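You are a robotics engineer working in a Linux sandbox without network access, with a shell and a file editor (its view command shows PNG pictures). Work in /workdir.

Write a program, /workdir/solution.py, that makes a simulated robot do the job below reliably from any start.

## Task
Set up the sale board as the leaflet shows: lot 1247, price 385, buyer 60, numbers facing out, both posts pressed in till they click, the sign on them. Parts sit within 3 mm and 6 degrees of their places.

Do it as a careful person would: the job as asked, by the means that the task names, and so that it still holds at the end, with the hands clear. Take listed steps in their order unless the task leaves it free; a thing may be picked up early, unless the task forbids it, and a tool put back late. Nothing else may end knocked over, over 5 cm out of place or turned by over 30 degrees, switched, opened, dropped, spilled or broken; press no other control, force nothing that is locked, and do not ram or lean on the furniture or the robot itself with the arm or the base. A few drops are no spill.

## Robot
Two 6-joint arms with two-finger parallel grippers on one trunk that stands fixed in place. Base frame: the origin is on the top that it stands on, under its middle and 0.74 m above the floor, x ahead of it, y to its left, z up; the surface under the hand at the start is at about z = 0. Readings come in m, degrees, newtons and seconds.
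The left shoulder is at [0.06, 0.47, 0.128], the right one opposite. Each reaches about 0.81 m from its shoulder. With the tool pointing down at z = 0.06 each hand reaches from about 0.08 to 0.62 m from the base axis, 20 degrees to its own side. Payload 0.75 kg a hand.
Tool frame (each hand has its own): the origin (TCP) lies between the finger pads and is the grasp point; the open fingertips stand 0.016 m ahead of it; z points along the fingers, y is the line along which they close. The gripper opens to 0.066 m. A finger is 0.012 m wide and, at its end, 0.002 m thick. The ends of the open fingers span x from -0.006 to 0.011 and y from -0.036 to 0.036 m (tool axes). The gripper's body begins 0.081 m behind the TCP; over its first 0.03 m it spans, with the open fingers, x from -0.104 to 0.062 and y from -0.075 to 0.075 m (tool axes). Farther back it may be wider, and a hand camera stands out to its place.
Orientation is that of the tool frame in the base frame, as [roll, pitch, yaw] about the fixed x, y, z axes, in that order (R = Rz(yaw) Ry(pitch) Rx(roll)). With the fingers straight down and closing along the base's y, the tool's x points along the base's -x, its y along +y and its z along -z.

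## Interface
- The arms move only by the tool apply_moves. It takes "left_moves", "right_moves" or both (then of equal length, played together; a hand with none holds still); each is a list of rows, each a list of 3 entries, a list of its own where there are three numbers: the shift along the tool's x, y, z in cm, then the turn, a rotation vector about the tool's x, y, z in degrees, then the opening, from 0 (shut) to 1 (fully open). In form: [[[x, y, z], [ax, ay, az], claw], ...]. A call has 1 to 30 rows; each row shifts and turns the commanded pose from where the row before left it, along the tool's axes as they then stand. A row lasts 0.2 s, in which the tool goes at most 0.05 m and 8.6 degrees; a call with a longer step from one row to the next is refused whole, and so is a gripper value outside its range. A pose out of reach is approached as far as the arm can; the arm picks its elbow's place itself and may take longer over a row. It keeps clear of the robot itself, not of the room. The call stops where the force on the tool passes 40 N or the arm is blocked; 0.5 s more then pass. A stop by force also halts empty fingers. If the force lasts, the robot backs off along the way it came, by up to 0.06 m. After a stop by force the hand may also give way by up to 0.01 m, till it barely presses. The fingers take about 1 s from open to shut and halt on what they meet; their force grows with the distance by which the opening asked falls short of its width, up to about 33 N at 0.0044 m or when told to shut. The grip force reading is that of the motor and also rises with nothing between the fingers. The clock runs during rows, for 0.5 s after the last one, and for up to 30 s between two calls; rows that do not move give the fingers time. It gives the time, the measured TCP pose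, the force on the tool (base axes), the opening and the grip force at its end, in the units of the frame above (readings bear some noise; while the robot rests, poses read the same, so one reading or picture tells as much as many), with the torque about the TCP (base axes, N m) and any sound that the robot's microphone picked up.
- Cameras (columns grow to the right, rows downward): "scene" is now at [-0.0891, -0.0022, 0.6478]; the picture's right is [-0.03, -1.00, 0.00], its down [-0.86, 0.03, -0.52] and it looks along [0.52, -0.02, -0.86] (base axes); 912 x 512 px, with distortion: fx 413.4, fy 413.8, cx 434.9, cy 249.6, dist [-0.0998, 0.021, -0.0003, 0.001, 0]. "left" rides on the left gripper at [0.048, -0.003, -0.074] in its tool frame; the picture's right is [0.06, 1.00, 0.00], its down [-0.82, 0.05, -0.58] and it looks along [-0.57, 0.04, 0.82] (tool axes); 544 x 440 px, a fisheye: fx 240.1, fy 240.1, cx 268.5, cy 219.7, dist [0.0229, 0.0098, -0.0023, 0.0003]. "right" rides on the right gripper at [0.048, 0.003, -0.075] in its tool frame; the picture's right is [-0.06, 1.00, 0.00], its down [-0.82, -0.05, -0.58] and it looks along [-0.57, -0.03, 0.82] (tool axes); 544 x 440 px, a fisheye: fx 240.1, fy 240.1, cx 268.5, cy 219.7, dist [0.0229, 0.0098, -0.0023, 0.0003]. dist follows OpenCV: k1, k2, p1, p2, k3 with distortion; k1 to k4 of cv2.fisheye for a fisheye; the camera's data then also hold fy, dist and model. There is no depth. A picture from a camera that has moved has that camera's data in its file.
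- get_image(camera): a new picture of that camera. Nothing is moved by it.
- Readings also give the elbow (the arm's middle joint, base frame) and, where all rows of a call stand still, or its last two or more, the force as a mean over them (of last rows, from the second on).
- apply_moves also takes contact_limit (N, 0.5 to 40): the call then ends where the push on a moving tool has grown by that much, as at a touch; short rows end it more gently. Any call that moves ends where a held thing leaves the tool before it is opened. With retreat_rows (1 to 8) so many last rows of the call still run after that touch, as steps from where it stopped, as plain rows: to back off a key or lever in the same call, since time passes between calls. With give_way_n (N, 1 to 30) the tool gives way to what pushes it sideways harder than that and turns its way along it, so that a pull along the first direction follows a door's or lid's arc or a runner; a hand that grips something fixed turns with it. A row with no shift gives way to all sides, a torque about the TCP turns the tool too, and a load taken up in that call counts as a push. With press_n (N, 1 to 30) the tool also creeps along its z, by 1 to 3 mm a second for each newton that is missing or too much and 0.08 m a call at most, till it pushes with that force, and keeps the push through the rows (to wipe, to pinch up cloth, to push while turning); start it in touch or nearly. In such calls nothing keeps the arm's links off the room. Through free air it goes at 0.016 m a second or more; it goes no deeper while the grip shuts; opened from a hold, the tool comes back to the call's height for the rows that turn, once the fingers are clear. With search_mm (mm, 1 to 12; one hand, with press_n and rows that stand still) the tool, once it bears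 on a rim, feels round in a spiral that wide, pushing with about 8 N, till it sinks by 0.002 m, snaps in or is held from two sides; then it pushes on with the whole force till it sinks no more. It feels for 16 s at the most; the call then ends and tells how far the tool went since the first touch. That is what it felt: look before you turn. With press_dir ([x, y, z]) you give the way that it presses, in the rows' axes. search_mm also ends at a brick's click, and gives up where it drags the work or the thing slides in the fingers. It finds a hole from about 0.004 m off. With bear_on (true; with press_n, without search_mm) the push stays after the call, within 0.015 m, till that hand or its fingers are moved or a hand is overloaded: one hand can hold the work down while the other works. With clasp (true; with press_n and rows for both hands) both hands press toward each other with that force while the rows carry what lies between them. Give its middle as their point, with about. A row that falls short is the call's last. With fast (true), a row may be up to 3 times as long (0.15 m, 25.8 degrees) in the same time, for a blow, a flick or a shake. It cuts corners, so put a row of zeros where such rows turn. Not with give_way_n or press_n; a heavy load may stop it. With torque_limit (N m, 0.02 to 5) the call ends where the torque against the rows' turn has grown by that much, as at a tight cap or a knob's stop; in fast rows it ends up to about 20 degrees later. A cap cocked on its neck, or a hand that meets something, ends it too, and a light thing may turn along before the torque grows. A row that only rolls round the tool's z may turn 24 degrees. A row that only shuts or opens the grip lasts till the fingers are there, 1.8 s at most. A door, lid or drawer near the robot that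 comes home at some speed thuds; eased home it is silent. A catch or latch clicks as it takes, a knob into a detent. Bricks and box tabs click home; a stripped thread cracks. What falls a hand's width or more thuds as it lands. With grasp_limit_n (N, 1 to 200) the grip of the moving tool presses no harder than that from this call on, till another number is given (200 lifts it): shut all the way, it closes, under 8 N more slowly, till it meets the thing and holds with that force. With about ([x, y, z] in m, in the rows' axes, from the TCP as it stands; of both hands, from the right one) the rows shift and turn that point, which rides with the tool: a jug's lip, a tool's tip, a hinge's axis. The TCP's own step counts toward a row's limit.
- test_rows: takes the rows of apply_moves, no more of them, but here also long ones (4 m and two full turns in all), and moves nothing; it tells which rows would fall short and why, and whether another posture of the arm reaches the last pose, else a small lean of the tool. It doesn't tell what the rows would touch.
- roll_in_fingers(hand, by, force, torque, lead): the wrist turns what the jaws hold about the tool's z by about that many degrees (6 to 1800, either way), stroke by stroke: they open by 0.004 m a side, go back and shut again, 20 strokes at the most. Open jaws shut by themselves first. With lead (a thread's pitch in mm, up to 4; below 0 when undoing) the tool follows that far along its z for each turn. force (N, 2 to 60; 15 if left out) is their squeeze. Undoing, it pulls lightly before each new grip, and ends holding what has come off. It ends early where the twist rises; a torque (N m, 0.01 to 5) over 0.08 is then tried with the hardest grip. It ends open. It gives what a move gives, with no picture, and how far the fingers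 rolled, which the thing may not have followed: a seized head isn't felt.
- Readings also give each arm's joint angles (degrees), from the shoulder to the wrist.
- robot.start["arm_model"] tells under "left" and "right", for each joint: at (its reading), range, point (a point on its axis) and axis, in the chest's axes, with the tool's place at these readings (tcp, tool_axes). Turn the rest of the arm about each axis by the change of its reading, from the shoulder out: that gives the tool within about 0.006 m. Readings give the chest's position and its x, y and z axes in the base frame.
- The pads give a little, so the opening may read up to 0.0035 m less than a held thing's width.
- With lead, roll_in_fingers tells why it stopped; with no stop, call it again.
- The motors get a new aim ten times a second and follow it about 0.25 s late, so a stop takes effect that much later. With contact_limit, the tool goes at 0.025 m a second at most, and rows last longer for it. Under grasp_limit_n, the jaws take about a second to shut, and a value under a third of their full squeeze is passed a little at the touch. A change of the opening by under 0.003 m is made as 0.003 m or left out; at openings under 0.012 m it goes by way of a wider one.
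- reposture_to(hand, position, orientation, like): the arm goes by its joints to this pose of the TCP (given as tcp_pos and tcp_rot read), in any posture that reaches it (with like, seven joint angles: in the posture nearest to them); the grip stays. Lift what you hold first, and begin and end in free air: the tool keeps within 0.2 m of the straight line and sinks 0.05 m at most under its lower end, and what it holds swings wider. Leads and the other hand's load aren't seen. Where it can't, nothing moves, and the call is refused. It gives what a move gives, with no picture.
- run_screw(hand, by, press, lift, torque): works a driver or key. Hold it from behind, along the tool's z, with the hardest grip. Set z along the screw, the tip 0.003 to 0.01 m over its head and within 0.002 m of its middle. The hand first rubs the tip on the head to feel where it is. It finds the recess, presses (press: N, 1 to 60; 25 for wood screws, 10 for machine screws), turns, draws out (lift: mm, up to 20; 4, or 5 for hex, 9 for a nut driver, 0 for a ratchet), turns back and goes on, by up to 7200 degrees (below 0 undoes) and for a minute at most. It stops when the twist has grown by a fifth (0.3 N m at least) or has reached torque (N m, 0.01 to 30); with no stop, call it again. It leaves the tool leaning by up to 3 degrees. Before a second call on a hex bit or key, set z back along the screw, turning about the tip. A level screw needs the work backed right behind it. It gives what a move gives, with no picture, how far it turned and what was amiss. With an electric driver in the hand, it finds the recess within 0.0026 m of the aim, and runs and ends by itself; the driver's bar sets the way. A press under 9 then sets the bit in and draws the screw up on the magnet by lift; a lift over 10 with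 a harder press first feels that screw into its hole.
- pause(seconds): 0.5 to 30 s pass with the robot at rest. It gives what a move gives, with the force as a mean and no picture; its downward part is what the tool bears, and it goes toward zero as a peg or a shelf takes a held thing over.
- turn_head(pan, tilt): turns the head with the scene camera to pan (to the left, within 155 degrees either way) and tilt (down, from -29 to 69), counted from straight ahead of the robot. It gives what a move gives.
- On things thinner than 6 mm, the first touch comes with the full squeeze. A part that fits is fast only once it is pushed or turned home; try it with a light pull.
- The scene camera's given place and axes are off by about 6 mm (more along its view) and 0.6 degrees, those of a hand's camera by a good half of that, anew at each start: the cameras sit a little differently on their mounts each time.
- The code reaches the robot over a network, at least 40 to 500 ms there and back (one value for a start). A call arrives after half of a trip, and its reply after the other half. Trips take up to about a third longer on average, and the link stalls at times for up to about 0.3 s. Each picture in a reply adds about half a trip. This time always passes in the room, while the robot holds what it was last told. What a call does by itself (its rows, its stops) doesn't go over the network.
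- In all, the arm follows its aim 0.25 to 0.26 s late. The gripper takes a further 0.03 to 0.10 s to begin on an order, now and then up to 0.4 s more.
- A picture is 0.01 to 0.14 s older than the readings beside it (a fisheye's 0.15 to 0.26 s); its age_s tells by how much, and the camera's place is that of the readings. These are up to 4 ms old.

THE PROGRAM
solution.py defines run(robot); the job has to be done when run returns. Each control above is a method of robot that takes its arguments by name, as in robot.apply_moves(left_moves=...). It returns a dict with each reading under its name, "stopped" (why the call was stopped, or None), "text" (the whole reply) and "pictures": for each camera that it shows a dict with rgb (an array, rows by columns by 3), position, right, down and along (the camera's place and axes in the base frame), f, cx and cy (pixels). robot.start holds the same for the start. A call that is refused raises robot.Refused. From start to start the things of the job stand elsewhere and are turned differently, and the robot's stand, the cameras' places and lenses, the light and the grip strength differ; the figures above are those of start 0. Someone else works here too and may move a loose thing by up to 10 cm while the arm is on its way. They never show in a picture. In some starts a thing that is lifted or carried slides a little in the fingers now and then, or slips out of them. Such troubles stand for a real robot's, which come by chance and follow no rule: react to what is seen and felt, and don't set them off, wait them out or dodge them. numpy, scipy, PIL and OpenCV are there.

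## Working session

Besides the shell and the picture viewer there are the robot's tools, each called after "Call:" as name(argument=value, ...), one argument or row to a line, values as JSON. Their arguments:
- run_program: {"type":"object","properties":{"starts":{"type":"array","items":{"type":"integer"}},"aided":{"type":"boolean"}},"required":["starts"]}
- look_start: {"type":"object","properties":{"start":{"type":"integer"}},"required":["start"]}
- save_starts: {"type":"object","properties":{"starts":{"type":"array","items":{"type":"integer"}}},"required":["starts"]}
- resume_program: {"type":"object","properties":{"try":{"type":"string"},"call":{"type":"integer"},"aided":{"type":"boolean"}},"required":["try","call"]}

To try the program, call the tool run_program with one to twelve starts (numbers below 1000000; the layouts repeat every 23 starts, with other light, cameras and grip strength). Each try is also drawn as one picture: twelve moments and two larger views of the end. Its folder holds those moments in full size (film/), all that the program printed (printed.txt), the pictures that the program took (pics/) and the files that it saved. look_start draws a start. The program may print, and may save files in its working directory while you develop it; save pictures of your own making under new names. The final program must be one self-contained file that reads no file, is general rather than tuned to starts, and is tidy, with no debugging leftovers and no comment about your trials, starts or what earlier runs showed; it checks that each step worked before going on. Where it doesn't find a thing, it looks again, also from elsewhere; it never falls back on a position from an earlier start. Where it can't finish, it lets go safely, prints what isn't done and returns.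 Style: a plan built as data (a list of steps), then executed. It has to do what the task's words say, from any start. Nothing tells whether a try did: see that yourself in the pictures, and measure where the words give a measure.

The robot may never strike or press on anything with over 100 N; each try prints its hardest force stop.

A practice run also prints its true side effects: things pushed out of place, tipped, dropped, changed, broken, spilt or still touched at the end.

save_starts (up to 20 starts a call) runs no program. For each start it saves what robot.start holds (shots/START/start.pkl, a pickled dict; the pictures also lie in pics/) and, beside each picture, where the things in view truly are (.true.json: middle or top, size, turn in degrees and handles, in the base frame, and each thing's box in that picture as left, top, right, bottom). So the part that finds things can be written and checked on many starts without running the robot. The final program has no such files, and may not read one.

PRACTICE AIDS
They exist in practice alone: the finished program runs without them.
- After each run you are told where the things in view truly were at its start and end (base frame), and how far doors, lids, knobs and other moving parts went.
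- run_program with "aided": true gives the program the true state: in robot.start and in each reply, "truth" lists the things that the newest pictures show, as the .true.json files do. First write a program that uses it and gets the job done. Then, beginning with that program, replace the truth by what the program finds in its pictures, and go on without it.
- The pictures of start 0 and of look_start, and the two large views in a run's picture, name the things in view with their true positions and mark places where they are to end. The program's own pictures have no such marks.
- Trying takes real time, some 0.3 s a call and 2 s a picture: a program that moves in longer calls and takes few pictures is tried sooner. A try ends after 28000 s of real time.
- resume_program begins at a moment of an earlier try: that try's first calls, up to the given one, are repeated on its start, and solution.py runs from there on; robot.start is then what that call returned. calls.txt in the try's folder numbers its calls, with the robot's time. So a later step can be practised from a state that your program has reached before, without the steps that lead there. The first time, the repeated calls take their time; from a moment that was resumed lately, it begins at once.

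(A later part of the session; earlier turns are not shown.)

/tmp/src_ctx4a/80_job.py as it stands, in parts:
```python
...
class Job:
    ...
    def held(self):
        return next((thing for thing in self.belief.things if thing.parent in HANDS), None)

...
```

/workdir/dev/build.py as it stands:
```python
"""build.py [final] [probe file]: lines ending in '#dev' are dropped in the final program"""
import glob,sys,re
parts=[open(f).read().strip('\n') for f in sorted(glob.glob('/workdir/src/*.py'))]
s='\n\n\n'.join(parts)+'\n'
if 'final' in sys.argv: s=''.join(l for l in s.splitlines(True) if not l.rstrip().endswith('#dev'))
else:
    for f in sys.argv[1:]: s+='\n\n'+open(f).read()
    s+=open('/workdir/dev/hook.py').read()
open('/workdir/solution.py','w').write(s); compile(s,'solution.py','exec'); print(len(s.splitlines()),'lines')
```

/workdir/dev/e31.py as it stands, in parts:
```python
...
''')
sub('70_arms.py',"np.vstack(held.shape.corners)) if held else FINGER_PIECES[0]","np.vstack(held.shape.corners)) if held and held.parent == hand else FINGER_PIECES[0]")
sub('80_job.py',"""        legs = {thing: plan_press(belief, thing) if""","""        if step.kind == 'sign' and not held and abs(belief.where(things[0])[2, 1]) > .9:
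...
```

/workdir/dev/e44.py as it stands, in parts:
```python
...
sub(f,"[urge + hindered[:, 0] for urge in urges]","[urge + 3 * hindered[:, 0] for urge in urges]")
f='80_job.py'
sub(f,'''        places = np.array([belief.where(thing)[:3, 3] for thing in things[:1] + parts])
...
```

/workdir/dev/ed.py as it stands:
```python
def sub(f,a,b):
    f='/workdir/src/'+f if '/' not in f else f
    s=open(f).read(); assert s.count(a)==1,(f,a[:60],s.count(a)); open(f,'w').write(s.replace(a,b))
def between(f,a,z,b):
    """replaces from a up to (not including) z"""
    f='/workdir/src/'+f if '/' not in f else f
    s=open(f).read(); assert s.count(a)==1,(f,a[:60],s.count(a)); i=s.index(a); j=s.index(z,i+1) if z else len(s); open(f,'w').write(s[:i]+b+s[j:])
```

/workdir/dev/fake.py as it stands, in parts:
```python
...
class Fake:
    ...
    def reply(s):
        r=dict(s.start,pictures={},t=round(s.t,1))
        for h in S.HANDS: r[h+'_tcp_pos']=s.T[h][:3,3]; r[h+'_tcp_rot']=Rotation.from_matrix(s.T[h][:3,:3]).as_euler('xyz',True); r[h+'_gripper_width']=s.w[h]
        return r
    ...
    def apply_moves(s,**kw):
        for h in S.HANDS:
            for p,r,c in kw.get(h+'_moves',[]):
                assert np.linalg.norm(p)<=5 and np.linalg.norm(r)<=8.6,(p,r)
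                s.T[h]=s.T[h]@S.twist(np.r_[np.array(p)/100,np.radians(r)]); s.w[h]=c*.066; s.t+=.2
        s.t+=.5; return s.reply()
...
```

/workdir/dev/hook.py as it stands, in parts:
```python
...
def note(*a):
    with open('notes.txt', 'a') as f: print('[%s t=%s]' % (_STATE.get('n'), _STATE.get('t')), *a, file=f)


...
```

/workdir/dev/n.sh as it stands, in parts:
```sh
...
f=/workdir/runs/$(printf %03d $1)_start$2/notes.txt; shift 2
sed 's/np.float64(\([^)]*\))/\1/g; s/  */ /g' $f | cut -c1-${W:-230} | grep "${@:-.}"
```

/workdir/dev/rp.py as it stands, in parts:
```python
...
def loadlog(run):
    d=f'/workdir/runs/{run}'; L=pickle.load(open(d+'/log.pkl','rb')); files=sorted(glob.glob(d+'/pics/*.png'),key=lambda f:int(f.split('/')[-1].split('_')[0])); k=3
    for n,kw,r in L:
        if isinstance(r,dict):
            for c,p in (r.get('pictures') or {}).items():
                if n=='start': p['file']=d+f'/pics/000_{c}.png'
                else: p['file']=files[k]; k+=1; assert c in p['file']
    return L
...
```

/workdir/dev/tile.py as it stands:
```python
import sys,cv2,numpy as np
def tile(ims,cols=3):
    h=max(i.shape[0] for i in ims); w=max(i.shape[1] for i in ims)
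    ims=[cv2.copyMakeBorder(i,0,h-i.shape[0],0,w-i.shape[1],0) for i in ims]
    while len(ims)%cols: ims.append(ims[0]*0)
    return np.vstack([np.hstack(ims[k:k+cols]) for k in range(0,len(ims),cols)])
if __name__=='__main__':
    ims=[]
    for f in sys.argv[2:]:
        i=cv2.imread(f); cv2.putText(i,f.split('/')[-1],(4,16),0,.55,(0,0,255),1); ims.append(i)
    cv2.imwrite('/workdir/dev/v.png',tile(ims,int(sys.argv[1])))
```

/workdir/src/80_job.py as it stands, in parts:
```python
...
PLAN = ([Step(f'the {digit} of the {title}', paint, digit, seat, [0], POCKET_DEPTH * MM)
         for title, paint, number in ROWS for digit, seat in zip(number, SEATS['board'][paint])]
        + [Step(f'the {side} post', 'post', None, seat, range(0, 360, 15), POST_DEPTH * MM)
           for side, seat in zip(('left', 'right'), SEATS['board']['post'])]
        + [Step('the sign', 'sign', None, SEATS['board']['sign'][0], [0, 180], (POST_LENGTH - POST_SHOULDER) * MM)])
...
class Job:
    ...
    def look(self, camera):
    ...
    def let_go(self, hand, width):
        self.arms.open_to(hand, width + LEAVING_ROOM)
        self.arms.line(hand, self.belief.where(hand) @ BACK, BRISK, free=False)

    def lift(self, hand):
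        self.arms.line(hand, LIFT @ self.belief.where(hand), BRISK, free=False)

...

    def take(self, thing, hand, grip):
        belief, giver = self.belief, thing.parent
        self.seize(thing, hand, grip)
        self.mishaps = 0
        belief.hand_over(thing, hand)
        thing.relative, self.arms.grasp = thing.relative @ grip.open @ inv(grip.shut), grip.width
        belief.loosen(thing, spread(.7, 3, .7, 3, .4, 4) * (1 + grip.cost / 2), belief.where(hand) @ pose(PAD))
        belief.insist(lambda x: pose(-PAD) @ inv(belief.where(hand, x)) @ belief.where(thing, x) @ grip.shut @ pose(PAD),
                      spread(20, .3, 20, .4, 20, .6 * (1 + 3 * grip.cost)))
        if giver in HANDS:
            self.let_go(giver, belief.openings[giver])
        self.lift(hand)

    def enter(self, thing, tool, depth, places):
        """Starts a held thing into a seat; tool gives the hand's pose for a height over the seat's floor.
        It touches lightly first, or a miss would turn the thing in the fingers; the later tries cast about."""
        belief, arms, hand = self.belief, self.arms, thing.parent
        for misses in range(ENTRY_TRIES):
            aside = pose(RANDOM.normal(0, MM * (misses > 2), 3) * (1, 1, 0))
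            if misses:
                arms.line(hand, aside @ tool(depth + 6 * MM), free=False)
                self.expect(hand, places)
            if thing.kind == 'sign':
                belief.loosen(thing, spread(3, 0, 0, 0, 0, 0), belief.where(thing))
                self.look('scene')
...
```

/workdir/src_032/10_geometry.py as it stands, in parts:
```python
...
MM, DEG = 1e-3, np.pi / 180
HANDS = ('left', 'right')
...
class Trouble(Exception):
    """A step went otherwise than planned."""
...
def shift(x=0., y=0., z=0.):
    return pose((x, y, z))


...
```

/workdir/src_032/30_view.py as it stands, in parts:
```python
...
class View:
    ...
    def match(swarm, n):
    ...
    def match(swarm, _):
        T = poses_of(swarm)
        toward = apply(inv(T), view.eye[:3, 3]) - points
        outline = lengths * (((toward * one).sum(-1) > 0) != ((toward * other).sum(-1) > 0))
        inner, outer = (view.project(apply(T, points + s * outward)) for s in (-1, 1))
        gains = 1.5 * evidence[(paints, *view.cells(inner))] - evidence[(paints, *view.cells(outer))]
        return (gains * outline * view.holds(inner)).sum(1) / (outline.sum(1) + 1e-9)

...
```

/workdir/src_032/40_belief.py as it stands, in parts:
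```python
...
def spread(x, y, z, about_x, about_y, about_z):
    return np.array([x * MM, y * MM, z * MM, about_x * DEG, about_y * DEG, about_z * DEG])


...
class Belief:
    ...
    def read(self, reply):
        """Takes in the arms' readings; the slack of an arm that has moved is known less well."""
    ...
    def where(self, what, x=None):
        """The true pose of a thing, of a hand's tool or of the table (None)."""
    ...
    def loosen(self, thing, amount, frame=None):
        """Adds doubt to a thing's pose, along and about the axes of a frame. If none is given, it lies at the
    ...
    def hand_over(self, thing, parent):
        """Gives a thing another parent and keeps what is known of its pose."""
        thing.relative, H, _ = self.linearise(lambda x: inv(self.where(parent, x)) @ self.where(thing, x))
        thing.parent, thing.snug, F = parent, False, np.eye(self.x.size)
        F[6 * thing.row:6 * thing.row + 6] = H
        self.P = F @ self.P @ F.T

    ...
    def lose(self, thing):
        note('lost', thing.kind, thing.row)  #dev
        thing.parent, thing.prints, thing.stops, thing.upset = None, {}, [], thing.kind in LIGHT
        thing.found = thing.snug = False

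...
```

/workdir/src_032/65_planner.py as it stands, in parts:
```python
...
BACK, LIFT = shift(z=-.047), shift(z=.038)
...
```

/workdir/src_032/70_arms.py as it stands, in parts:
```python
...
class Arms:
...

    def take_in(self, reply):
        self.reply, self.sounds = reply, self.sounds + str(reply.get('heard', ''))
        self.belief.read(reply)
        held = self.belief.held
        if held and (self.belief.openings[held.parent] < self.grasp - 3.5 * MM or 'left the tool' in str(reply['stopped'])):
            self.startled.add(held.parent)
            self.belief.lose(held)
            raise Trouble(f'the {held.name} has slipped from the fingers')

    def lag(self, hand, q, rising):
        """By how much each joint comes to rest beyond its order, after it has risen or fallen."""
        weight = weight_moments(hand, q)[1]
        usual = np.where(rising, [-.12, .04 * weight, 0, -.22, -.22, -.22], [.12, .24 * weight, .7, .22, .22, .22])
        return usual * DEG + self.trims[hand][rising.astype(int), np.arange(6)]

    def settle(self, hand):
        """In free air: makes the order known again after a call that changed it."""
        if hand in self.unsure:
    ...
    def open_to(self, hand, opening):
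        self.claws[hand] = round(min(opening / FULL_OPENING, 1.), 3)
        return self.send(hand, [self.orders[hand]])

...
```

View /workdir/dev/v.png

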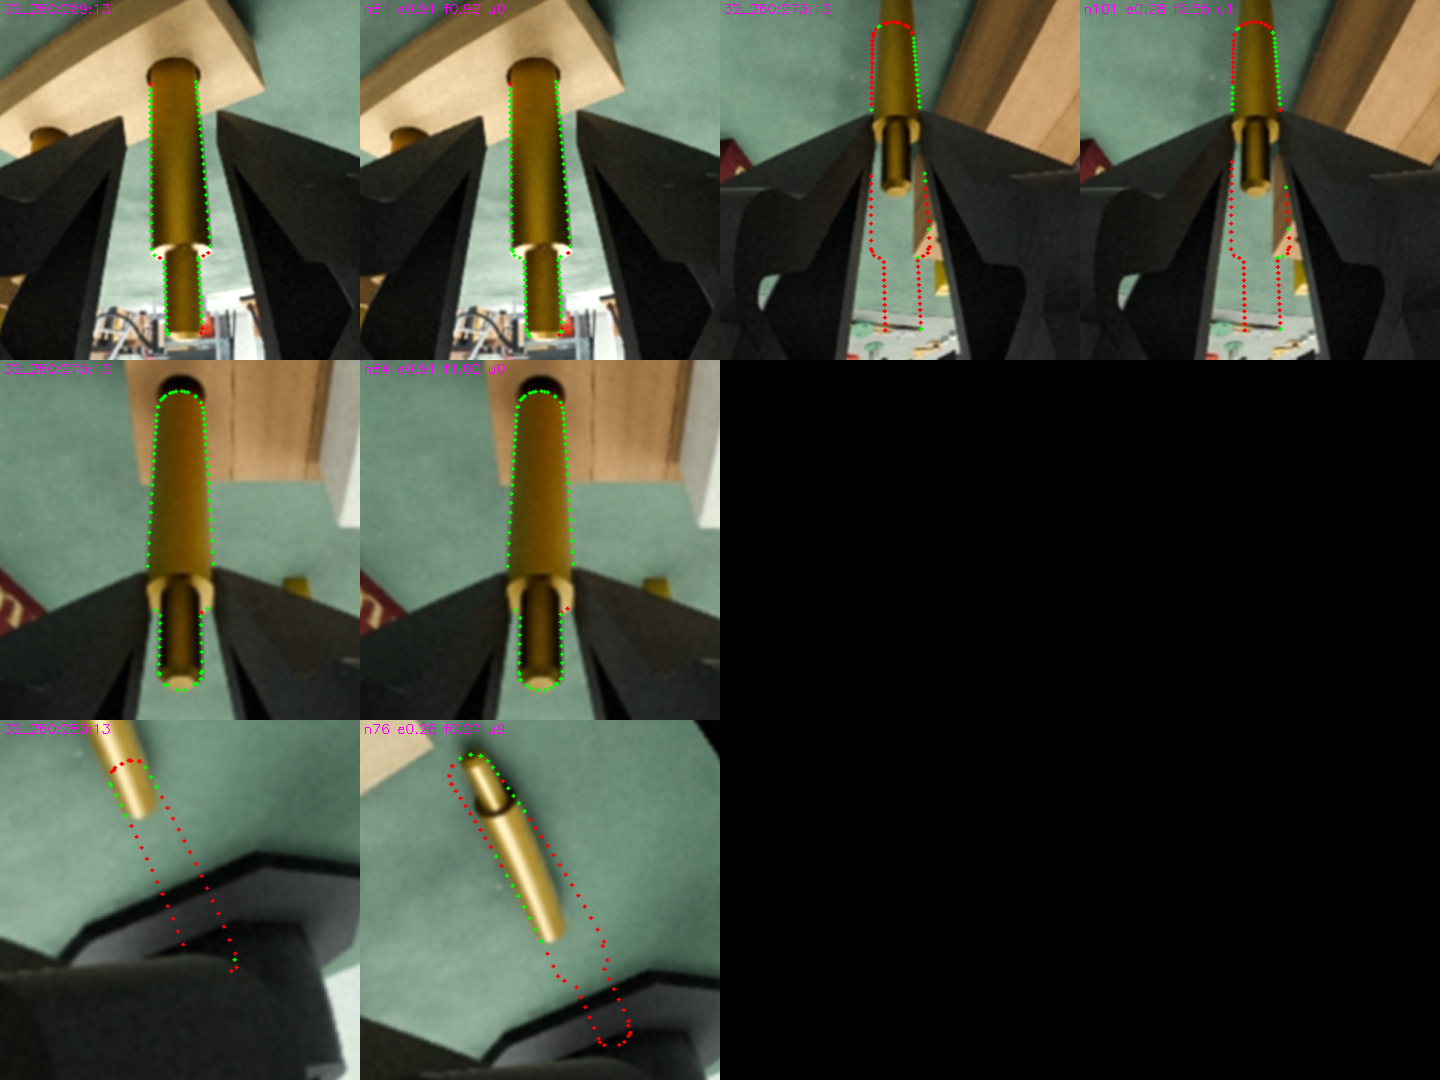

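```bash
cd /workdir/dev && export OMP_NUM_THREADS=1; python - <<'EOF'
from lib import *
L=rp.loadlog('032_start260')
for n in list(range(269,280))+list(range(285,292)):
    name,kw,r=L[n]
    tr=[(t['name'],t.get('middle')) for t in r.get('truth',[]) if t['name']=='brass post'] if 'truth' in r else ''
    print(n,name,len(kw.get('right_moves',[])),{k:r[k] for k in('t','right_tcp_pos','right_gripper_width','right_grasp_force','stopped','heard') if k in r},tr)
EOF
grep -h "miss.* \(0.3\|14.99[0-9]*\) " ../runs/032_start260/notes.txt | cut -c1-170 | sed 's/np.float64//g'; python t_up.py '032_*' 2>&1 | cut -c1-200 | tail -30
```

```text
269 get_image 0 {'stopped': None} [('brass post', None), ('brass post', None)]
270 apply_moves 1 {'t': 525.5, 'right_tcp_pos': [0.3843, -0.4357, 0.0599], 'right_gripper_width': 0.0129, 'right_grasp_force': 33.0, 'stopped': None} [('brass post', None), ('brass post', None)]
271 apply_moves 5 {'t': 527.2, 'right_tcp_pos': [0.384, -0.4356, 0.0971], 'right_gripper_width': 0.0125, 'right_grasp_force': 33.3, 'stopped': None} [('brass post', None), ('brass post', None)]
272 apply_moves 16 {'t': 531.6, 'right_tcp_pos': [0.4483, -0.0926, 0.1716], 'right_gripper_width': 0.0125, 'right_grasp_force': 33.2, 'stopped': None} [('brass post', None), ('brass post', None)]
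273 get_image 0 {'stopped': None} [('brass post', None), ('brass post', None)]
274 apply_moves 12 {'t': 536.0, 'right_tcp_pos': [0.3798, 0.0568, 0.2019], 'right_gripper_width': 0.0125, 'right_grasp_force': 33.3, 'stopped': None} [('brass post', None), ('brass post', None)]
275 get_image 0 {'stopped': None} [('brass post', None), ('brass post', None)]
276 apply_moves 23 {'t': 541.9, 'right_tcp_pos': [0.2488, -0.4658, 0.3066], 'right_gripper_width': 0.0068, 'right_grasp_force': 33.1, 'stopped': None} [('brass post', None), ('brass post', None)]
277 apply_moves 1 {'t': 543.2, 'right_tcp_pos': [0.2487, -0.466, 0.3064], 'right_gripper_width': 0.0258, 'right_grasp_force': 0.0, 'stopped': None, 'heard': 'thud'} [('brass post', None), ('brass post', None)]
278 apply_moves 4 {'t': 544.7, 'right_tcp_pos': [0.247, -0.4664, 0.3432], 'right_gripper_width': 0.0258, 'right_grasp_force': 0.1, 'stopped': None} [('brass post', None), ('brass post', None)]
279 get_image 0 {'stopped': None} [('brass post', None), ('brass post', None)]
285 get_image 0 {'stopped': None} [('brass post', None), ('brass post', None)]
286 apply_moves 1 {'t': 568.8, 'right_tcp_pos': [0.3831, -0.3812, 0.0625], 'right_gripper_width': 0.0127, 'right_grasp_force': 33.1, 'stopped': None} [('brass post', None), ('brass post', None)]
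287 apply_moves 5 {'t': 570.5, 'right_tcp_pos': [0.3818, -0.3817, 0.0996], 'right_gripper_width': 0.0127, 'right_grasp_force': 33.0, 'stopped': None} [('brass post', None), ('brass post', None)]
288 apply_moves 25 {'t': 576.7, 'right_tcp_pos': [0.4335, -0.0729, 0.1537], 'right_gripper_width': 0.0127, 'right_grasp_force': 33.1, 'stopped': None} [('brass post', None), ('brass post', None)]
289 get_image 0 {'stopped': None} [('brass post', None), ('brass post', None)]
290 apply_moves 12 {'t': 580.5, 'right_tcp_pos': [0.3758, 0.0582, 0.162], 'right_gripper_width': 0.0127, 'right_grasp_force': 32.7, 'stopped': None} [('brass post', None), ('brass post', None)]
291 get_image 0 {'stopped': None} [('brass post', None), ('brass post', None)]
[58 t=126.8] miss right white 18 14.999999999999998 [(90, (0.77), (0.91), 0), (90, (0.92), (0.95), 0)]
[250 t=486.1] miss right blue 24 14.999999999999998 [(109, (0.76), (0.97), 1), (94, (0.88), (0.99), 1)]
[273 t=531.6] miss right post 13 0.3 [(101, (0.28), (0.56), 1), (90, (0.54), (0.67), 14)]
[273 t=531.6] miss right post 13 14.999999999999998 [(101, (0.28), (0.56), 1), (85, (0.97), (1.0), 19)]
[332 t=655.6] miss right post 13 0.3 [(111, (0.79), (1.0), 1), (114, (0.92), (0.95), 0)]
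[332 t=655.6] miss right post 13 14.999999999999998 [(111, (0.79), (1.0), 1), (113, (0.94), (0.94), 0)]
[334 t=657.3] miss right post 13 0.3 [(113, (0.78), (1.0), 0), (116, (0.89), (0.94), 1)]
[334 t=657.3] miss right post 13 14.999999999999998 [(113, (0.78), (1.0), 0), (118, (0.98), (0.96), 0)]
032_255 263 blue j5.6 err 5.8>5.7 tilt 0>1 (1) 
032_256 46 white j4.7 err 5.3>2.5 tilt 14>13 (13) 92 0.68 0.99 1 93 0.89 0.98 1; 92 0.68 0.99 1 91 0.95 0.99 0;
032_256 107 white j3.1 err 3.7>1.4 tilt 10>10 (11) 
032_256 112 white j3.8 err 4.3>1.6 tilt 0>0 (2) 85 0.3 0.93 0 82 0.75 0.9 0; 82 0.75 0.9 0 75 0.87 0.92 0;
032_256 134 yellow j2.8 err 2.7>0.8 tilt 0>1 (1) 
032_256 284 blue j4.5 err 4.9>2.4 tilt 14>14 (13) 
032_256 305 post j2.0 err 4.0>3.3 tilt 3>2 (2) 
032_257 120 white j3.8 err 4.4>5.3 tilt 13>14 (14) 90 0.68 0.95 0 89 0.9 0.9 1; 90 0.68 0.95 0 89 0.95 0.92 0;
032_257 189 white j4.8 err 8.0>6.0 tilt 5>5 (2) 
032_259 22 white j2.0 err 3.1>2.0 tilt 13>14 (14) 
032_259 153 yellow j8.5 err 7.8>2.5 tilt 13>13 (14) 92 0.57 0.99 8 92 0.82 0.99 2;
032_259 177 yellow j3.5 err 3.2>0.8 tilt 0>0 (0) 
032_259 244 blue j6.2 err 5.3>1.6 tilt 0>1 (3) 
032_259 263 blue j3.7 err 3.5>2.7 tilt 0>0 (1) 
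032_260 56 white j3.1 err 6.9>6.4 tilt 0>0 (0) 
032_260 273 post j37.7 err 37.4>5.9 tilt 11>5 (5) 101 0.28 0.56 1 90 0.54 0.67 14; 101 0.28 0.56 1 85 0.97 1.0 19;
032_262 89 white j8.9 err 5.1>4.0 tilt 13>15 (15) 82 0.52 0.96 1 78 0.47 0.98 0; 82 0.52 0.96 1 76 0.93 0.99 1;
032_263 23 white j4.1 err 6.9>4.4 tilt 1>1 (0) 
032_263 68 white j2.5 err 5.5>4.5 tilt 0>1 (0) 
032_263 86 white j6.3 err 7.2>4.6 tilt 14>13 (14) 78 0.61 0.9 2 77 0.79 0.91 1; 78 0.61 0.9 2 77 0.87 0.91 1;
032_263 127 yellow j4.0 err 5.1>3.9 tilt 14>14 (13) 
032_263 151 yellow j5.0 err 6.9>4.7 tilt 0>0 (0) 
032_263 199 yellow j5.5 err 7.1>3.8 tilt 14>14 (13) 111 0.42 0.99 1 109 0.89 1.0 5;
032_263 221 blue j3.1 err 5.8>4.2 tilt 10>10 (10) 
032_263 275 blue j2.9 err 5.1>4.1 tilt 0>0 (1) 
032_264 23 white j1.9 err 0.8>2.2 tilt 1>1 (1) 
032_264 111 white j2.3 err 3.3>3.7 tilt 0>0 (0) 
032_264 204 yellow j2.1 err 3.3>2.2 tilt 14>14 (14) 
032_264 306 post j2.5 err 3.5>4.7 tilt 13>14 (15) 102 0.61 1.0 6 106 0.75 1.0 0;
032_264 308 post j2.9 err 3.6>2.4 tilt 0>0 (1) 
```

```bash
cd /workdir/dev && export OMP_NUM_THREADS=1; python - <<'EOF'
from lib import *
import glob,re
for f in sorted(glob.glob('/workdir/runs/0[123]*_start*/notes.txt')):
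    for line in open(f):
        if 'slipped' in line:
            run=f.split('/')[-2]; n=int(re.match(r'\[(\d+)',line).group(1))
            try: L=rp.loadlog(run)
            except Exception as e: continue
            print(run,line.strip()[:70])
            for k in (n-1,n,n+1):
                name,kw,r=L[k]; h='left' if 'left_moves' in kw else 'right'
                if name!='get_image': print('    ',k,h,r.get(h+'_gripper_width'),r.get(h+'_grasp_force'),r.get(h+'_tcp_pos'),str(r.get('stopped'))[:90],r.get('heard'))
EOF
```

```text
018_start2 [500 t=996.2] TROUBLE the sign has slipped from the fingers
     499 left 0.0175 32.9 [0.4977, 0.3746, 0.0379] None None
     500 left 0.0 23.4 [0.4975, 0.3754, 0.0748] stopped in row 6 (left hand): the held thing left the tool; the commanded pose is now the  None
     501 right 0.0169 0.1 [0.2372, -0.47, 0.3086] None None
018_start8 [527 t=963.1] TROUBLE the sign has slipped from the fingers
     526 left 0.0178 29.9 [0.4487, 0.4042, 0.0367] None None
     527 left 0.0 23.7 [0.4499, 0.4054, 0.0751] stopped in row 6 (left hand): the held thing left the tool; the commanded pose is now the  None
     528 right 0.017 0.0 [0.2423, -0.4711, 0.3074] None None
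021_start14 [429 t=736.5] TROUBLE the sign has slipped from the fingers
     428 right 0.0178 21.3 [0.2336, 0.1376, 0.0354] None None
     429 right 0.0 16.7 [0.2326, 0.1375, 0.0737] stopped in row 6 (right hand): the held thing left the tool; the commanded pose is now the None
     430 right 0.0301 0.0 [0.2326, 0.1376, 0.0737] None None
022_start203 [433 t=923.9] TROUBLE the sign has slipped from the fingers
     432 right 0.0178 30.7 [0.2448, 0.062, 0.0368] None None
     433 right 0.0 24.6 [0.2452, 0.062, 0.0763] stopped in row 6 (right hand): the held thing left the tool; the commanded pose is now the None
     434 right 0.0301 0.2 [0.2451, 0.0621, 0.0764] None None
027_start0 [25 t=53.7] TROUBLE the white block has slipped from the fingers
     24 left 0.0458 0.0 [0.0349, 0.101, 0.1322] None None
     25 left 0.0 25.4 [0.0349, 0.1009, 0.1333] None None
     26 left 0.03 0.1 [0.0349, 0.1008, 0.1336] None None
027_start1 [31 t=90.8] TROUBLE the white block has slipped from the fingers
     30 right 0.0458 0.2 [0.1518, 0.1302, 0.118] None None
     31 right 0.0 20.9 [0.1517, 0.1307, 0.119] None None
     32 right 0.03 0.1 [0.1518, 0.1307, 0.1192] None None
027_start1 [79 t=184.8] TROUBLE the white block has slipped from the fingers
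     78 right 0.0458 0.2 [0.2748, -0.259, 0.1314] None None
     79 right 0.0 16.4 [0.2746, -0.2583, 0.132] None None
     80 right 0.03 0.1 [0.2747, -0.2583, 0.1322] None None
027_start1 [250 t=476.5] TROUBLE the post has slipped from the fingers
     249 right 0.0418 0.1 [0.385, -0.2479, 0.1427] None None
     250 right 0.0 20.2 [0.3844, -0.2482, 0.1438] None None
     251 right 0.0259 0.1 [0.3845, -0.2482, 0.1439] None None
027_start1 [540 t=1355.5] TROUBLE the sign has slipped from the fingers
     539 left 0.0456 0.0 [0.5348, 0.1804, 0.1142] None None
     540 left 0.0 19.4 [0.5344, 0.1803, 0.1156] None None
     541 left 0.03 0.0 [0.5345, 0.1805, 0.1163] None None
027_start3 [24 t=62.1] TROUBLE the white block has slipped from the fingers
     23 left 0.0458 0.1 [0.1486, 0.0934, 0.1209] None None
     24 left 0.0 26.2 [0.1491, 0.0933, 0.1226] None None
     25 left 0.0299 0.1 [0.1492, 0.0933, 0.1227] None None
027_start3 [91 t=240.7] TROUBLE the white block has slipped from the fingers
     90 right 0.0458 0.0 [0.2026, -0.2398, 0.1175] None None
     91 right 0.0 22.6 [0.2035, -0.2403, 0.1182] None None
     92 right 0.0299 0.0 [0.2037, -0.2401, 0.1185] None None
027_start6 [22 t=49.5] TROUBLE the white block has slipped from the fingers
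     21 left 0.0457 0.1 [0.1331, 0.1963, 0.124] None None
     22 left 0.0 24.6 [0.1341, 0.1961, 0.1259] None None
     23 left 0.0299 0.0 [0.1342, 0.196, 0.1262] None None
027_start6 [91 t=199.7] TROUBLE the white block has slipped from the fingers
     90 right 0.0457 0.2 [0.4071, -0.2589, 0.1258] None None
     91 right 0.0 21.6 [0.4074, -0.2585, 0.127] None None
     92 right 0.0299 0.0 [0.4074, -0.2585, 0.1271] None None
027_start6 [150 t=322.6] TROUBLE the post has slipped from the fingers
     149 right 0.0418 0.1 [0.3163, -0.3543, 0.1423] None None
     150 right 0.0 17.5 [0.3164, -0.3542, 0.1431] None None
     151 right 0.026 0.0 [0.3165, -0.3542, 0.1432] None None
027_start6 [241 t=510.3] TROUBLE the sign has slipped from the fingers
     240 left 0.0456 0.1 [0.3748, 0.2897, 0.1162] None None
     241 left 0.0 25.9 [0.3757, 0.2895, 0.1177] None None
     242 left 0.0299 0.0 [0.3759, 0.2897, 0.1179] None None
027_start7 [24 t=60.4] TROUBLE the white block has slipped from the fingers
     23 left 0.0459 0.0 [0.1499, 0.2514, 0.1285] None None
     24 left 0.0 23.5 [0.1501, 0.2517, 0.1289] None None
     25 left 0.0299 0.1 [0.1501, 0.2516, 0.1292] None None
027_start8 [26 t=50.4] TROUBLE the white block has slipped from the fingers
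     25 left 0.0459 0.0 [0.1136, 0.1912, 0.1305] None None
     26 left 0.0 23.4 [0.1137, 0.1908, 0.1319] None None
     27 left 0.03 0.0 [0.1138, 0.1905, 0.1324] None None
027_start8 [40 t=80.0] TROUBLE the white block has slipped from the fingers
     39 right 0.0459 0.1 [0.217, -0.1323, 0.1554] None None
     40 right 0.0 20.2 [0.217, -0.1326, 0.1562] None None
     41 right 0.03 0.0 [0.217, -0.1326, 0.1563] None None
028_start0 [96 t=174.6] TROUBLE the sign has slipped from the fingers
     95 left 0.0576 0.1 [0.4037, 0.3535, 0.1343] None None
     96 left 0.0 25.9 [0.4044, 0.3531, 0.1352] None None
     97 left 0.03 0.0 [0.4045, 0.353, 0.1355] None None
028_start6 [98 t=201.8] TROUBLE the sign has slipped from the fingers
     97 left 0.0575 0.1 [0.3567, 0.2762, 0.1442] None None
     98 left 0.0 25.8 [0.3565, 0.2761, 0.1454] None None
     99 left 0.0299 0.1 [0.3566, 0.2761, 0.1457] None None
028_start7 [105 t=205.8] TROUBLE the sign has slipped from the fingers
     104 left 0.0575 0.0 [0.5317, 0.2439, 0.1453] None None
     105 left 0.0 26.0 [0.5316, 0.2438, 0.1464] None None
     106 left 0.0299 0.0 [0.5311, 0.244, 0.1475] None None
028_start8 [114 t=229.7] TROUBLE the sign has slipped from the fingers
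     113 left 0.0578 0.0 [0.451, 0.3916, 0.1445] None None
     114 left 0.0 23.8 [0.4516, 0.3916, 0.145] None None
     115 left 0.03 0.1 [0.4516, 0.3916, 0.1451] None None
029_start1 [109 t=231.2] TROUBLE the sign has slipped from the fingers
     108 left 0.0578 0.0 [0.5345, 0.2228, 0.1394] None None
     109 left 0.0 20.4 [0.5354, 0.2229, 0.1419] None None
     110 left 0.03 0.2 [0.5357, 0.2221, 0.1426] None None
029_start13 [85 t=181.5] TROUBLE the sign has slipped from the fingers
     84 left 0.0177 33.1 [0.5144, 0.2253, 0.0341] None None
     85 left 0.0 25.7 [0.5131, 0.2251, 0.0713] stopped in row 6 (left hand): the held thing left the tool; the commanded pose is now the  None
     86 left 0.0301 0.1 [0.5133, 0.2247, 0.0715] None None
029_start13 [102 t=215.9] TROUBLE the sign has slipped from the fingers
     101 left 0.0577 0.0 [0.5168, 0.2404, 0.1367] None None
     102 left 0.0 26.0 [0.5167, 0.2404, 0.136] None None
     103 left 0.0301 0.1 [0.5167, 0.2404, 0.1364] None None
029_start3 [119 t=259.5] TROUBLE the post has slipped from the fingers
     118 right 0.022 0.0 [0.2521, -0.4743, 0.3076] None None
     119 left 0.0087 33.2 [0.3422, 0.2091, 0.1922] stopped in row 5 (left hand): the force on the tool passed its limit at 40 N (the readings None
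     120 left 0.0258 0.1 [0.3427, 0.2103, 0.1908] None None
029_start8 [116 t=217.4] TROUBLE the sign has slipped from the fingers
     115 left 0.0578 0.2 [0.4516, 0.4142, 0.1404] None None
     116 left 0.0 24.0 [0.4519, 0.4143, 0.1417] None None
     117 left 0.03 0.1 [0.4519, 0.4143, 0.142] None None
030_start11 [103 t=190.2] TROUBLE the sign has slipped from the fingers
     102 left 0.0573 0.1 [0.3199, 0.3123, 0.1407] None None
     103 left 0.0 25.6 [0.3197, 0.3119, 0.1421] None None
     104 left 0.0299 0.0 [0.3198, 0.312, 0.1425] None None
030_start3 [105 t=269.4] TROUBLE the sign has slipped from the fingers
     104 left 0.0577 0.0 [0.4072, 0.1725, 0.1398] None None
     105 left 0.0 25.6 [0.407, 0.1726, 0.1414] None None
     106 left 0.0299 0.1 [0.407, 0.1726, 0.1415] None None
032_start256 [369 t=685.5] TROUBLE the sign has slipped from the fingers
     368 left 0.0176 26.0 [0.426, 0.1622, 0.0376] None None
     369 left 0.0 20.4 [0.4257, 0.1619, 0.0744] stopped in row 5 (left hand): the held thing left the tool; the commanded pose is now the  None
     370 left 0.0299 0.0 [0.4258, 0.1618, 0.0743] None None
032_start260 [276 t=541.9] TROUBLE the post has slipped from the fingers
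     276 right 0.0068 33.1 [0.2488, -0.4658, 0.3066] None None
     277 right 0.0258 0.0 [0.2487, -0.466, 0.3064] None thud
```

```bash
cd /workdir/dev && export OMP_NUM_THREADS=1 && cat > e45.py <<'EOF'
from ed import *
f='70_arms.py'
between(f,"    def take_in(self, reply):","    def lag(",'''    def take_in(self, reply):
        """Takes in a reply. Jaws that have come nearer together hold a thinner part of their load, or nothing."""
        self.reply, self.sounds = reply, self.sounds + str(reply.get('heard', ''))
        self.belief.read(reply)
        if held := self.belief.held:
            opening = self.belief.openings[held.parent]
            if opening < 4 * MM or 'left the tool' in str(reply['stopped']):
                self.startled.add(held.parent)
                self.belief.lose(held)
                raise Trouble(f'the {held.name} has slipped from the fingers')
            if opening < self.grasp - 3.5 * MM:
                self.startled.add(held.parent)
                self.belief.loosen(held, spread(3, 3, 15, 3, 3, 3))
                self.grasp = opening
                raise Trouble(f'the {held.name} has shifted in the fingers')

''')
f='80_job.py'
sub(f,'''            self.let_go(giver, belief.openings[giver])
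        self.lift(hand)
''','''            self.let_go(giver, belief.openings[giver])
        self.lift(hand)
        lifted = belief.where(thing)
        self.look(hand)
        slid = (lifted - belief.where(thing))[2, 3]
        note('slid', round(slid / MM, 1)) if abs(slid) > 3 * MM else 0  #dev
        if slid > 24 * MM and giver not in HANDS:
            self.arms.line(hand, shift(z=min(slid - LIFT[2, 3], 0)) @ belief.where(hand), free=False)
            belief.hand_over(thing, giver)
            self.let_go(hand, grip.width)
            raise Trouble(f'the {thing.name} has stayed behind')
        if slid > 8 * MM:
            self.lift(hand)
''')
sub(f,'''    def take(self, thing, hand, grip):
''','''    def take(self, thing, hand, grip):
        """Grips a thing and lifts it clear. One that slides most of the way back is let go again."""
''')
EOF
python e45.py; cat p_drop.py; cat hook.py
```

```text
PLAN[:] = [PLAN[0], PLAN[1]] + PLAN[-3:]
_take, _drops = Job.take, []
_WHAT = ('white', 'white', 'post', 'sign')


def _dropping(self, thing, hand, grip):
    _take(self, thing, hand, grip)
    if len(_drops) < len(_WHAT) and thing.kind == _WHAT[len(_drops)] and thing not in _drops:
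        b, arms = self.belief, self.arms
        axis, angle = ((0, 35), (1, 50), (0, 12), (0, 32))[len(_drops)]
        _drops.append(thing)
        T = b.where(thing) @ pose(thing.shape.middle)
        options = [shift(z=.01) @ T @ turn(axis, s * angle * DEG) @ inv(T) @ b.where(hand) for s in (-1, 1)]
        room = Room(b, hand)
        best = max(options, key=lambda H: min(leeway(hand, inverse(hand, H)) * .1, room.clearance(inverse(hand, H), .05)[0]))
        arms.line(hand, best, BRISK, free=False)
        note('DROP', thing.kind)
        arms.open_to(hand, grip.width + .028)
        arms.line(hand, shift(z=.04) @ b.where(hand), BRISK, free=False)
        arms.open_to(hand, 0)
Job.take = _dropping


# ================= development hook (not in the final program) =================
import pickle as _pickle, time as _time, traceback as _traceback
_LOG = []
_STATE = {}


class _Logged:
    def __init__(self, robot):
        self._robot, self.start, self.Refused = robot, self._strip(robot.start), robot.Refused
        self._note('start', {}, robot.start)

    def _strip(self, reply):
        return {k: v for k, v in reply.items() if k != 'truth'}

    def _note(self, name, kw, reply):
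        r = dict(reply) if isinstance(reply, dict) else reply
        if isinstance(r, dict) and r.get('pictures'):
            r['pictures'] = {c: {k: (None if k == 'rgb' else v) for k, v in p.items()} for c, p in r['pictures'].items()}
        _LOG.append((name, kw, r))
        _STATE['n'] = len(_LOG) - 1
        if isinstance(r, dict):
            _STATE['t'] = r.get('t', _STATE.get('t'))
            if 'truth' in r: _STATE['truth'] = r['truth']

    def __getattr__(self, name):
        def call(**kw):
            try:
                reply = getattr(self._robot, name)(**kw)
            except self.Refused as e:
                self._note(name, kw, 'REFUSED ' + str(e)); note('REFUSED', name, e)
                raise
            self._note(name, kw, reply)
            odd = {k: v for k, v in reply.items() if (k in ('stopped', 'heard') or 'reach' in k) and v}
            if odd: note(name, odd)
            if len(_LOG) % 100 == 0: _pickle.dump(_LOG, open('log.pkl', 'wb'))
            return self._strip(reply)
        return call


def note(*a):
    with open('notes.txt', 'a') as f: print('[%s t=%s]' % (_STATE.get('n'), _STATE.get('t')), *a, file=f)


_WORDS = dict(zero='0', one='1', two='2', three='3', four='4', five='5', six='6', seven='7', eight='8', nine='9')


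def audit(job, camera, seen):
    _STATE['job'] = job
    b = job.belief
    _STATE.setdefault('snaps', []).append((_STATE['n'], camera, b.x.copy(), {h: b.where(h) for h in HANDS}, [(t.kind, t.row, b.where(t), t in seen, t.parent if t.parent in HANDS else t.parent and t.parent.kind) for t in b.things]))


def dump_belief(b):
    import copy
    d = copy.deepcopy({k: v for k, v in b.__dict__.items() if k not in ('stock', 'board', 'leaflet')})
    d['stock'] = [{k: (v.row if isinstance(v, Thing) else copy.deepcopy(v)) for k, v in t.__dict__.items() if k not in ('shape', 'fit')} for t in b.stock]
    return d


def before_look(job, camera):
    _STATE['job'] = job
    _STATE.setdefault('beliefs', {})[_STATE['n']] = dump_belief(job.belief)


_run = run


def run(robot):
    np.set_printoptions(precision=2, suppress=True, linewidth=200)
    t0 = _time.process_time()
    try:
        _run(_Logged(robot))
    except Exception:
        print(_traceback.format_exc())
    finally:
        print('calls', len(_LOG), 'pictures', sum(1 for e in _LOG if e[0] == 'get_image'), 't', _STATE.get('t'), 'cpu %.0f' % (_time.process_time() - t0))
        _pickle.dump(_LOG, open('log.pkl', 'wb')); _pickle.dump(_STATE.get('snaps'), open('snaps.pkl', 'wb'))
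        import gzip
        _pickle.dump(_STATE.get('beliefs'), gzip.open('beliefs.pkl.gz', 'wb', 1))
```

```bash
cd /workdir/dev && cat > p_slide.py <<'EOF'
PLAN[:] = [PLAN[0]] + PLAN[-3:-1]
_lift, _slid = Job.lift, []


def _sliding(self, hand):
    _lift(self, hand)
    b, arms = self.belief, self.arms
    thing = b.held
    if thing and thing.kind == 'post' and len(_slid) < 2 and thing not in _slid:
        _slid.append(thing)
        note('SLIDE', len(_slid))
        zero = [[0, 0, 0], [0, 0, 0]]
        arms.robot.apply_moves(**{hand + '_moves': [zero + [.33]]})
        if len(_slid) == 2:
            arms.claws[hand] = .33
            arms.line(hand, shift(z=.007) @ b.where(hand), free=False)
        arms.open_to(hand, 0)
Job.lift = _sliding
EOF
cd /workdir && python dev/build.py dev/p_slide.py || python dev/build.py p_slide.py
```

```text
2156 lines
```

Call:
run_program(
  starts=[7,1,6,11],
  aided=true,
)

```text
start 7: the program ran to its end; ended at 217 s after 111 calls; force stops 1, the hardest at 40 N; side effects: none; picture: runs/033_start7/film.png
truly, at the start (base frame, m): stepped board middle [0.296, -0.059, 0.066], turned -90.0 degrees; figure three block middle [0.371, 0.334, 0.028], turned -42.0 degrees; figure one block middle [0.141, 0.26, 0.028], turned 124.0 degrees; figure zero block middle [0.272, 0.18, 0.028], turned -73.0 degrees; figure seven block middle [0.484, -0.08, 0.028], turned 142.0 degrees; figure five block middle [0.254, 0.381, 0.028], turned 144.0 degrees; figure four block middle [0.156, -0.097, 0.028], turned 74.0 degrees; figure six block middle [0.167, -0.302, 0.028], turned 19.0 degrees; figure eight block middle [0.278, -0.255, 0.028], turned 60.0 degrees; figure two block middle [0.31, -0.484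, 0.028], turned -115.0 degrees; red sign middle [0.523, 0.232, 0.025], turned -66.0 degrees; brass post middle [0.377, -0.383, 0.052], turned -88.0 degrees; brass post middle [0.379, -0.439, 0.052], turned -88.0 degrees; post holder middle [0.378, -0.411, 0.012], turned -88.0 degrees; leaflet middle [0.577, -0.384, 0.133], turned -91.0 degrees; figure nine block middle [0.305, 0.273, 0.028], turned -87.0 degrees
truly, at the end (base frame, m): stepped board middle [0.296, -0.058, 0.066], turned -90.0 degrees; figure three block middle [0.371, 0.334, 0.028], turned -42.0 degrees; figure one block middle [0.327, -0.035, 0.112], turned -90.0 degrees; figure zero block middle [0.272, 0.18, 0.028], turned -73.0 degrees; figure seven block middle [0.484, -0.08, 0.028], turned 142.0 degrees; figure five block middle [0.254, 0.381, 0.028], turned 144.0 degrees; figure four block middle [0.156, -0.097, 0.028], turned 74.0 degrees; figure six block middle [0.167, -0.302, 0.028], turned 19.0 degrees; figure eight block middle [0.278, -0.255, 0.028], turned 60.0 degrees; figure two block middle [0.31, -0.484, 0.028], turned -115.0 degrees; red sign middle [0.523, 0.232, 0.025], turned -66.0 degrees; brass post middle [0.379, 0.062, 0.121], turned 92.0 degrees; brass post middle [0.38, -0.178, 0.121], turned 75.0 degrees; post holder middle [0.376, -0.41, 0.012], turned -88.0 degrees; figure nine block middle [0.305, 0.273, 0.028], turned -87.0 degrees; plate rest middle [0.315, 0.705, 0.006], turned -90.0 degrees
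At the left post: the post has shifted in the fingers.
At the right post: the post has shifted in the fingers.
The sale board is set up.
calls 112 pictures 37 t 216.5 cpu 29

start 1: the program ran to its end; ended at 4256 s after 919 calls; force stops 0; side effects: none; picture: runs/033_start1/film.png
truly, at the start (base frame, m): stepped board middle [0.321, -0.013, 0.066], turned -90.0 degrees; figure three block middle [0.253, 0.274, 0.028], turned -29.0 degrees; figure one block middle [0.152, 0.142, 0.028], turned -42.0 degrees; figure zero block middle [0.277, 0.356, 0.028], turned 20.0 degrees; figure seven block middle [0.1, 0.001, 0.028], turned -78.0 degrees; figure five block middle [0.12, 0.28, 0.028], turned -156.0 degrees; figure four block middle [0.144, -0.303, 0.028], turned -159.0 degrees; figure six block middle [0.261, -0.457, 0.028], turned 153.0 degrees; figure eight block middle [0.154, -0.055, 0.028], turned -24.0 degrees; figure two block middle [0.284, -0.255, 0.028], turned 22.0 degrees; red sign middle [0.549, 0.183, 0.025], turned 106.0 degrees; brass post middle [0.394, -0.236, 0.052], turned -108.0 degrees; brass post middle [0.376, -0.289, 0.052], turned -108.0 degrees; post holder middle [0.385, -0.262, 0.012], turned -108.0 degrees; figure nine block middle [0.305, 0.273, 0.028], turned -87.0 degrees; leaflet middle [0.579, -0.371, 0.133], turned -102.0 degrees
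truly, at the end (base frame, m): stepped board middle [0.297, 0.045, 0.066], turned -85.0 degrees; figure three block middle [0.253, 0.274, 0.028], turned -29.0 degrees; figure one block middle [0.327, 0.071, 0.112], turned -85.0 degrees; figure zero block middle [0.277, 0.356, 0.028], turned 20.0 degrees; figure seven block middle [0.1, 0.001, 0.028], turned -78.0 degrees; figure five block middle [0.12, 0.28, 0.028], turned -156.0 degrees; figure four block middle [0.143, -0.303, 0.028], turned -158.0 degrees; figure six block middle [0.261, -0.457, 0.028], turned 153.0 degrees; figure eight block middle [0.154, -0.055, 0.028], turned -24.0 degrees; figure two block middle [0.115, -0.208, 0.028], turned -146.0 degrees; red sign middle [0.549, 0.183, 0.025], turned 106.0 degrees; brass post middle [0.371, 0.172, 0.121], turned -147.0 degrees; brass post middle [0.391, -0.068, 0.121], turned 38.0 degrees; figure nine block middle [0.305, 0.273, 0.028], turned -87.0 degrees; dome nut middle [0.135, 0.635, 0.011], turned -56.0 degrees; middle cheek middle [0.265, 0.709, 0.014], turned -90.0 degrees
At the left post: the post has slipped from the fingers.
At the left post: the post has slipped from the fingers.
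At the left post: the left post was not found.
At the left post: the post does not show where it should.
At the left post: the left post was not found.
At the right post: the post does not show where it should.
At the right post: the post does not show where it should.
At the right post: the post has moved.
The sale board is set up.
calls 920 pictures 349 t 4255.2 cpu 1772

start 6: the program ran to its end; ended at 722 s after 179 calls; force stops 0; side effects: none; picture: runs/033_start6/film.png
truly, at the start (base frame, m): stepped board middle [0.281, -0.036, 0.066], turned 31.0 degrees; figure three block middle [0.3, 0.207, 0.028], turned 179.0 degrees; figure one block middle [0.126, 0.204, 0.028], turned 38.0 degrees; figure zero block middle [0.215, 0.239, 0.028], turned 103.0 degrees; figure seven block middle [0.545, 0.13, 0.028], turned 41.0 degrees; figure five block middle [0.16, 0.36, 0.028], turned -53.0 degrees; figure four block middle [0.203, -0.253, 0.028], turned 1.0 degrees; figure six block middle [0.335, -0.26, 0.028], turned -42.0 degrees; figure eight block middle [0.274, -0.274, 0.028], turned -109.0 degrees; figure two block middle [0.413, -0.247, 0.028], turned -104.0 degrees; red sign middle [0.373, 0.284, 0.025], turned 100.0 degrees; brass post middle [0.318, -0.348, 0.052], turned -94.0 degrees; brass post middle [0.314, -0.404, 0.052], turned -94.0 degrees; post holder middle [0.316, -0.376, 0.012], turned -94.0 degrees; figure nine block middle [0.305, 0.273, 0.028], turned -87.0 degrees; outer cheek middle [0.362, 0.703, 0.015], turned -90.0 degrees
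truly, at the end (base frame, m): stepped board middle [0.281, -0.036, 0.066], turned 31.0 degrees; figure three block middle [0.3, 0.207, 0.028], turned 179.0 degrees; figure one block middle [0.244, -0.021, 0.112], turned 31.0 degrees; figure zero block middle [0.215, 0.239, 0.028], turned 103.0 degrees; figure seven block middle [0.545, 0.13, 0.028], turned 41.0 degrees; figure five block middle [0.16, 0.36, 0.028], turned -53.0 degrees; figure four block middle [0.203, -0.253, 0.028], turned 1.0 degrees; figure six block middle [0.335, -0.26, 0.028], turned -42.0 degrees; figure eight block middle [0.274, -0.274, 0.028], turned -109.0 degrees; figure two block middle [0.413, -0.247, 0.028], turned -104.0 degrees; red sign middle [0.373, 0.284, 0.025], turned 100.0 degrees; brass post middle [0.135, -0.027, 0.121], turned 165.0 degrees; brass post middle [0.253, -0.423, 0.018], turned 154.0 degrees; post holder middle [0.316, -0.377, 0.012], turned -92.0 degrees; figure nine block middle [0.305, 0.273, 0.028], turned -87.0 degrees; dome nut middle [0.135, 0.635, 0.011], turned -56.0 degrees
At the left post: the post has stayed behind.
At the right post: the post has slipped from the fingers.
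At the right post: the post has moved.
At the right post: the post has moved.
At the right post: the post has moved.
At the right post: the post does not show where it should.
At the right post: the post does not show where it should.
At the right post: the post does not show where it should.
At the right post: the post does not show where it should.
At the right post: the post does not show where it should.
At the right post: the post has moved.
Not done: the right post.
calls 180 pictures 64 t 721.5 cpu 443

start 11: the program ran to its end; ended at 10336 s after 2168 calls; force stops 0; side effects: none; picture: runs/033_start11/film.png
truly, at the start (base frame, m): stepped board middle [0.318, -0.069, 0.066], turned 87.0 degrees; figure three block middle [0.155, -0.16, 0.028], turned -170.0 degrees; figure one block middle [0.525, 0.154, 0.028], turned 8.0 degrees; figure zero block middle [0.136, 0.202, 0.028], turned 100.0 degrees; figure seven block middle [0.129, -0.065, 0.028], turned -63.0 degrees; figure five block middle [0.151, 0.051, 0.028], turned -50.0 degrees; figure four block middle [0.389, -0.297, 0.028], turned 169.0 degrees; figure six block middle [0.287, -0.402, 0.028], turned -158.0 degrees; figure eight block middle [0.205, -0.416, 0.028], turned 98.0 degrees; figure two block middle [0.316, -0.3, 0.028], turned -106.0 degrees; red sign middle [0.31, 0.287, 0.025], turned -91.0 degrees; brass post middle [0.234, -0.273, 0.052], turned -77.0 degrees; brass post middle [0.247, -0.328, 0.052], turned -77.0 degrees; leaflet middle [0.546, -0.38, 0.133], turned -88.0 degrees; outer cheek middle [0.312, 0.653, 0.015], turned -90.0 degrees; plate rest middle [0.265, 0.655, 0.006], turned -90.0 degrees
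truly, at the end (base frame, m): stepped board middle [0.318, -0.069, 0.066], turned 87.0 degrees; figure three block middle [0.155, -0.16, 0.028], turned -170.0 degrees; figure one block middle [0.285, -0.09, 0.112], turned 86.0 degrees; figure zero block middle [0.136, 0.202, 0.028], turned 100.0 degrees; figure seven block middle [0.129, -0.065, 0.028], turned -63.0 degrees; figure five block middle [0.151, 0.051, 0.028], turned -50.0 degrees; figure four block middle [0.389, -0.297, 0.028], turned 169.0 degrees; figure six block middle [0.287, -0.402, 0.028], turned -158.0 degrees; figure eight block middle [0.205, -0.416, 0.028], turned 98.0 degrees; figure two block middle [0.316, -0.3, 0.028], turned -106.0 degrees; red sign middle [0.31, 0.287, 0.025], turned -91.0 degrees; brass post middle [0.228, -0.249, 0.057], turned -125.0 degrees; brass post middle [0.228, -0.185, 0.121], turned 13.0 degrees; post holder middle [0.24, -0.301, 0.012], turned -79.0 degrees; middle cheek middle [0.215, 0.659, 0.014], turned -90.0 degrees; outer cheek middle [0.312, 0.653, 0.015], turned -90.0 degrees
At the left post: the post has slipped from the fingers.
At the left post: the left post was not found.
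At the left post: the post has shifted in the fingers.
At the left post: the left post was not found.
At the left post: the left post was not found.
At the left post: the left post was not found.
At the right post: the post does not show where it should.
At the right post: the right post was not found.
At the right post: the post does not show where it should.
At the right post: the right post was not found.
At the right post: the right post was not found.
At the right post: the post does not show where it should.
At the right post: the right post was not found.
At the right post: the post does not show where it should.
At the right post: the right post was not found.
At the right post: the post does not show where it should.
At the right post: the post does not show where it should.
At the right post: the post does not show where it should.
Not done: the right post.
calls 2169 pictures 836 t 10336.1 cpu 4733
```

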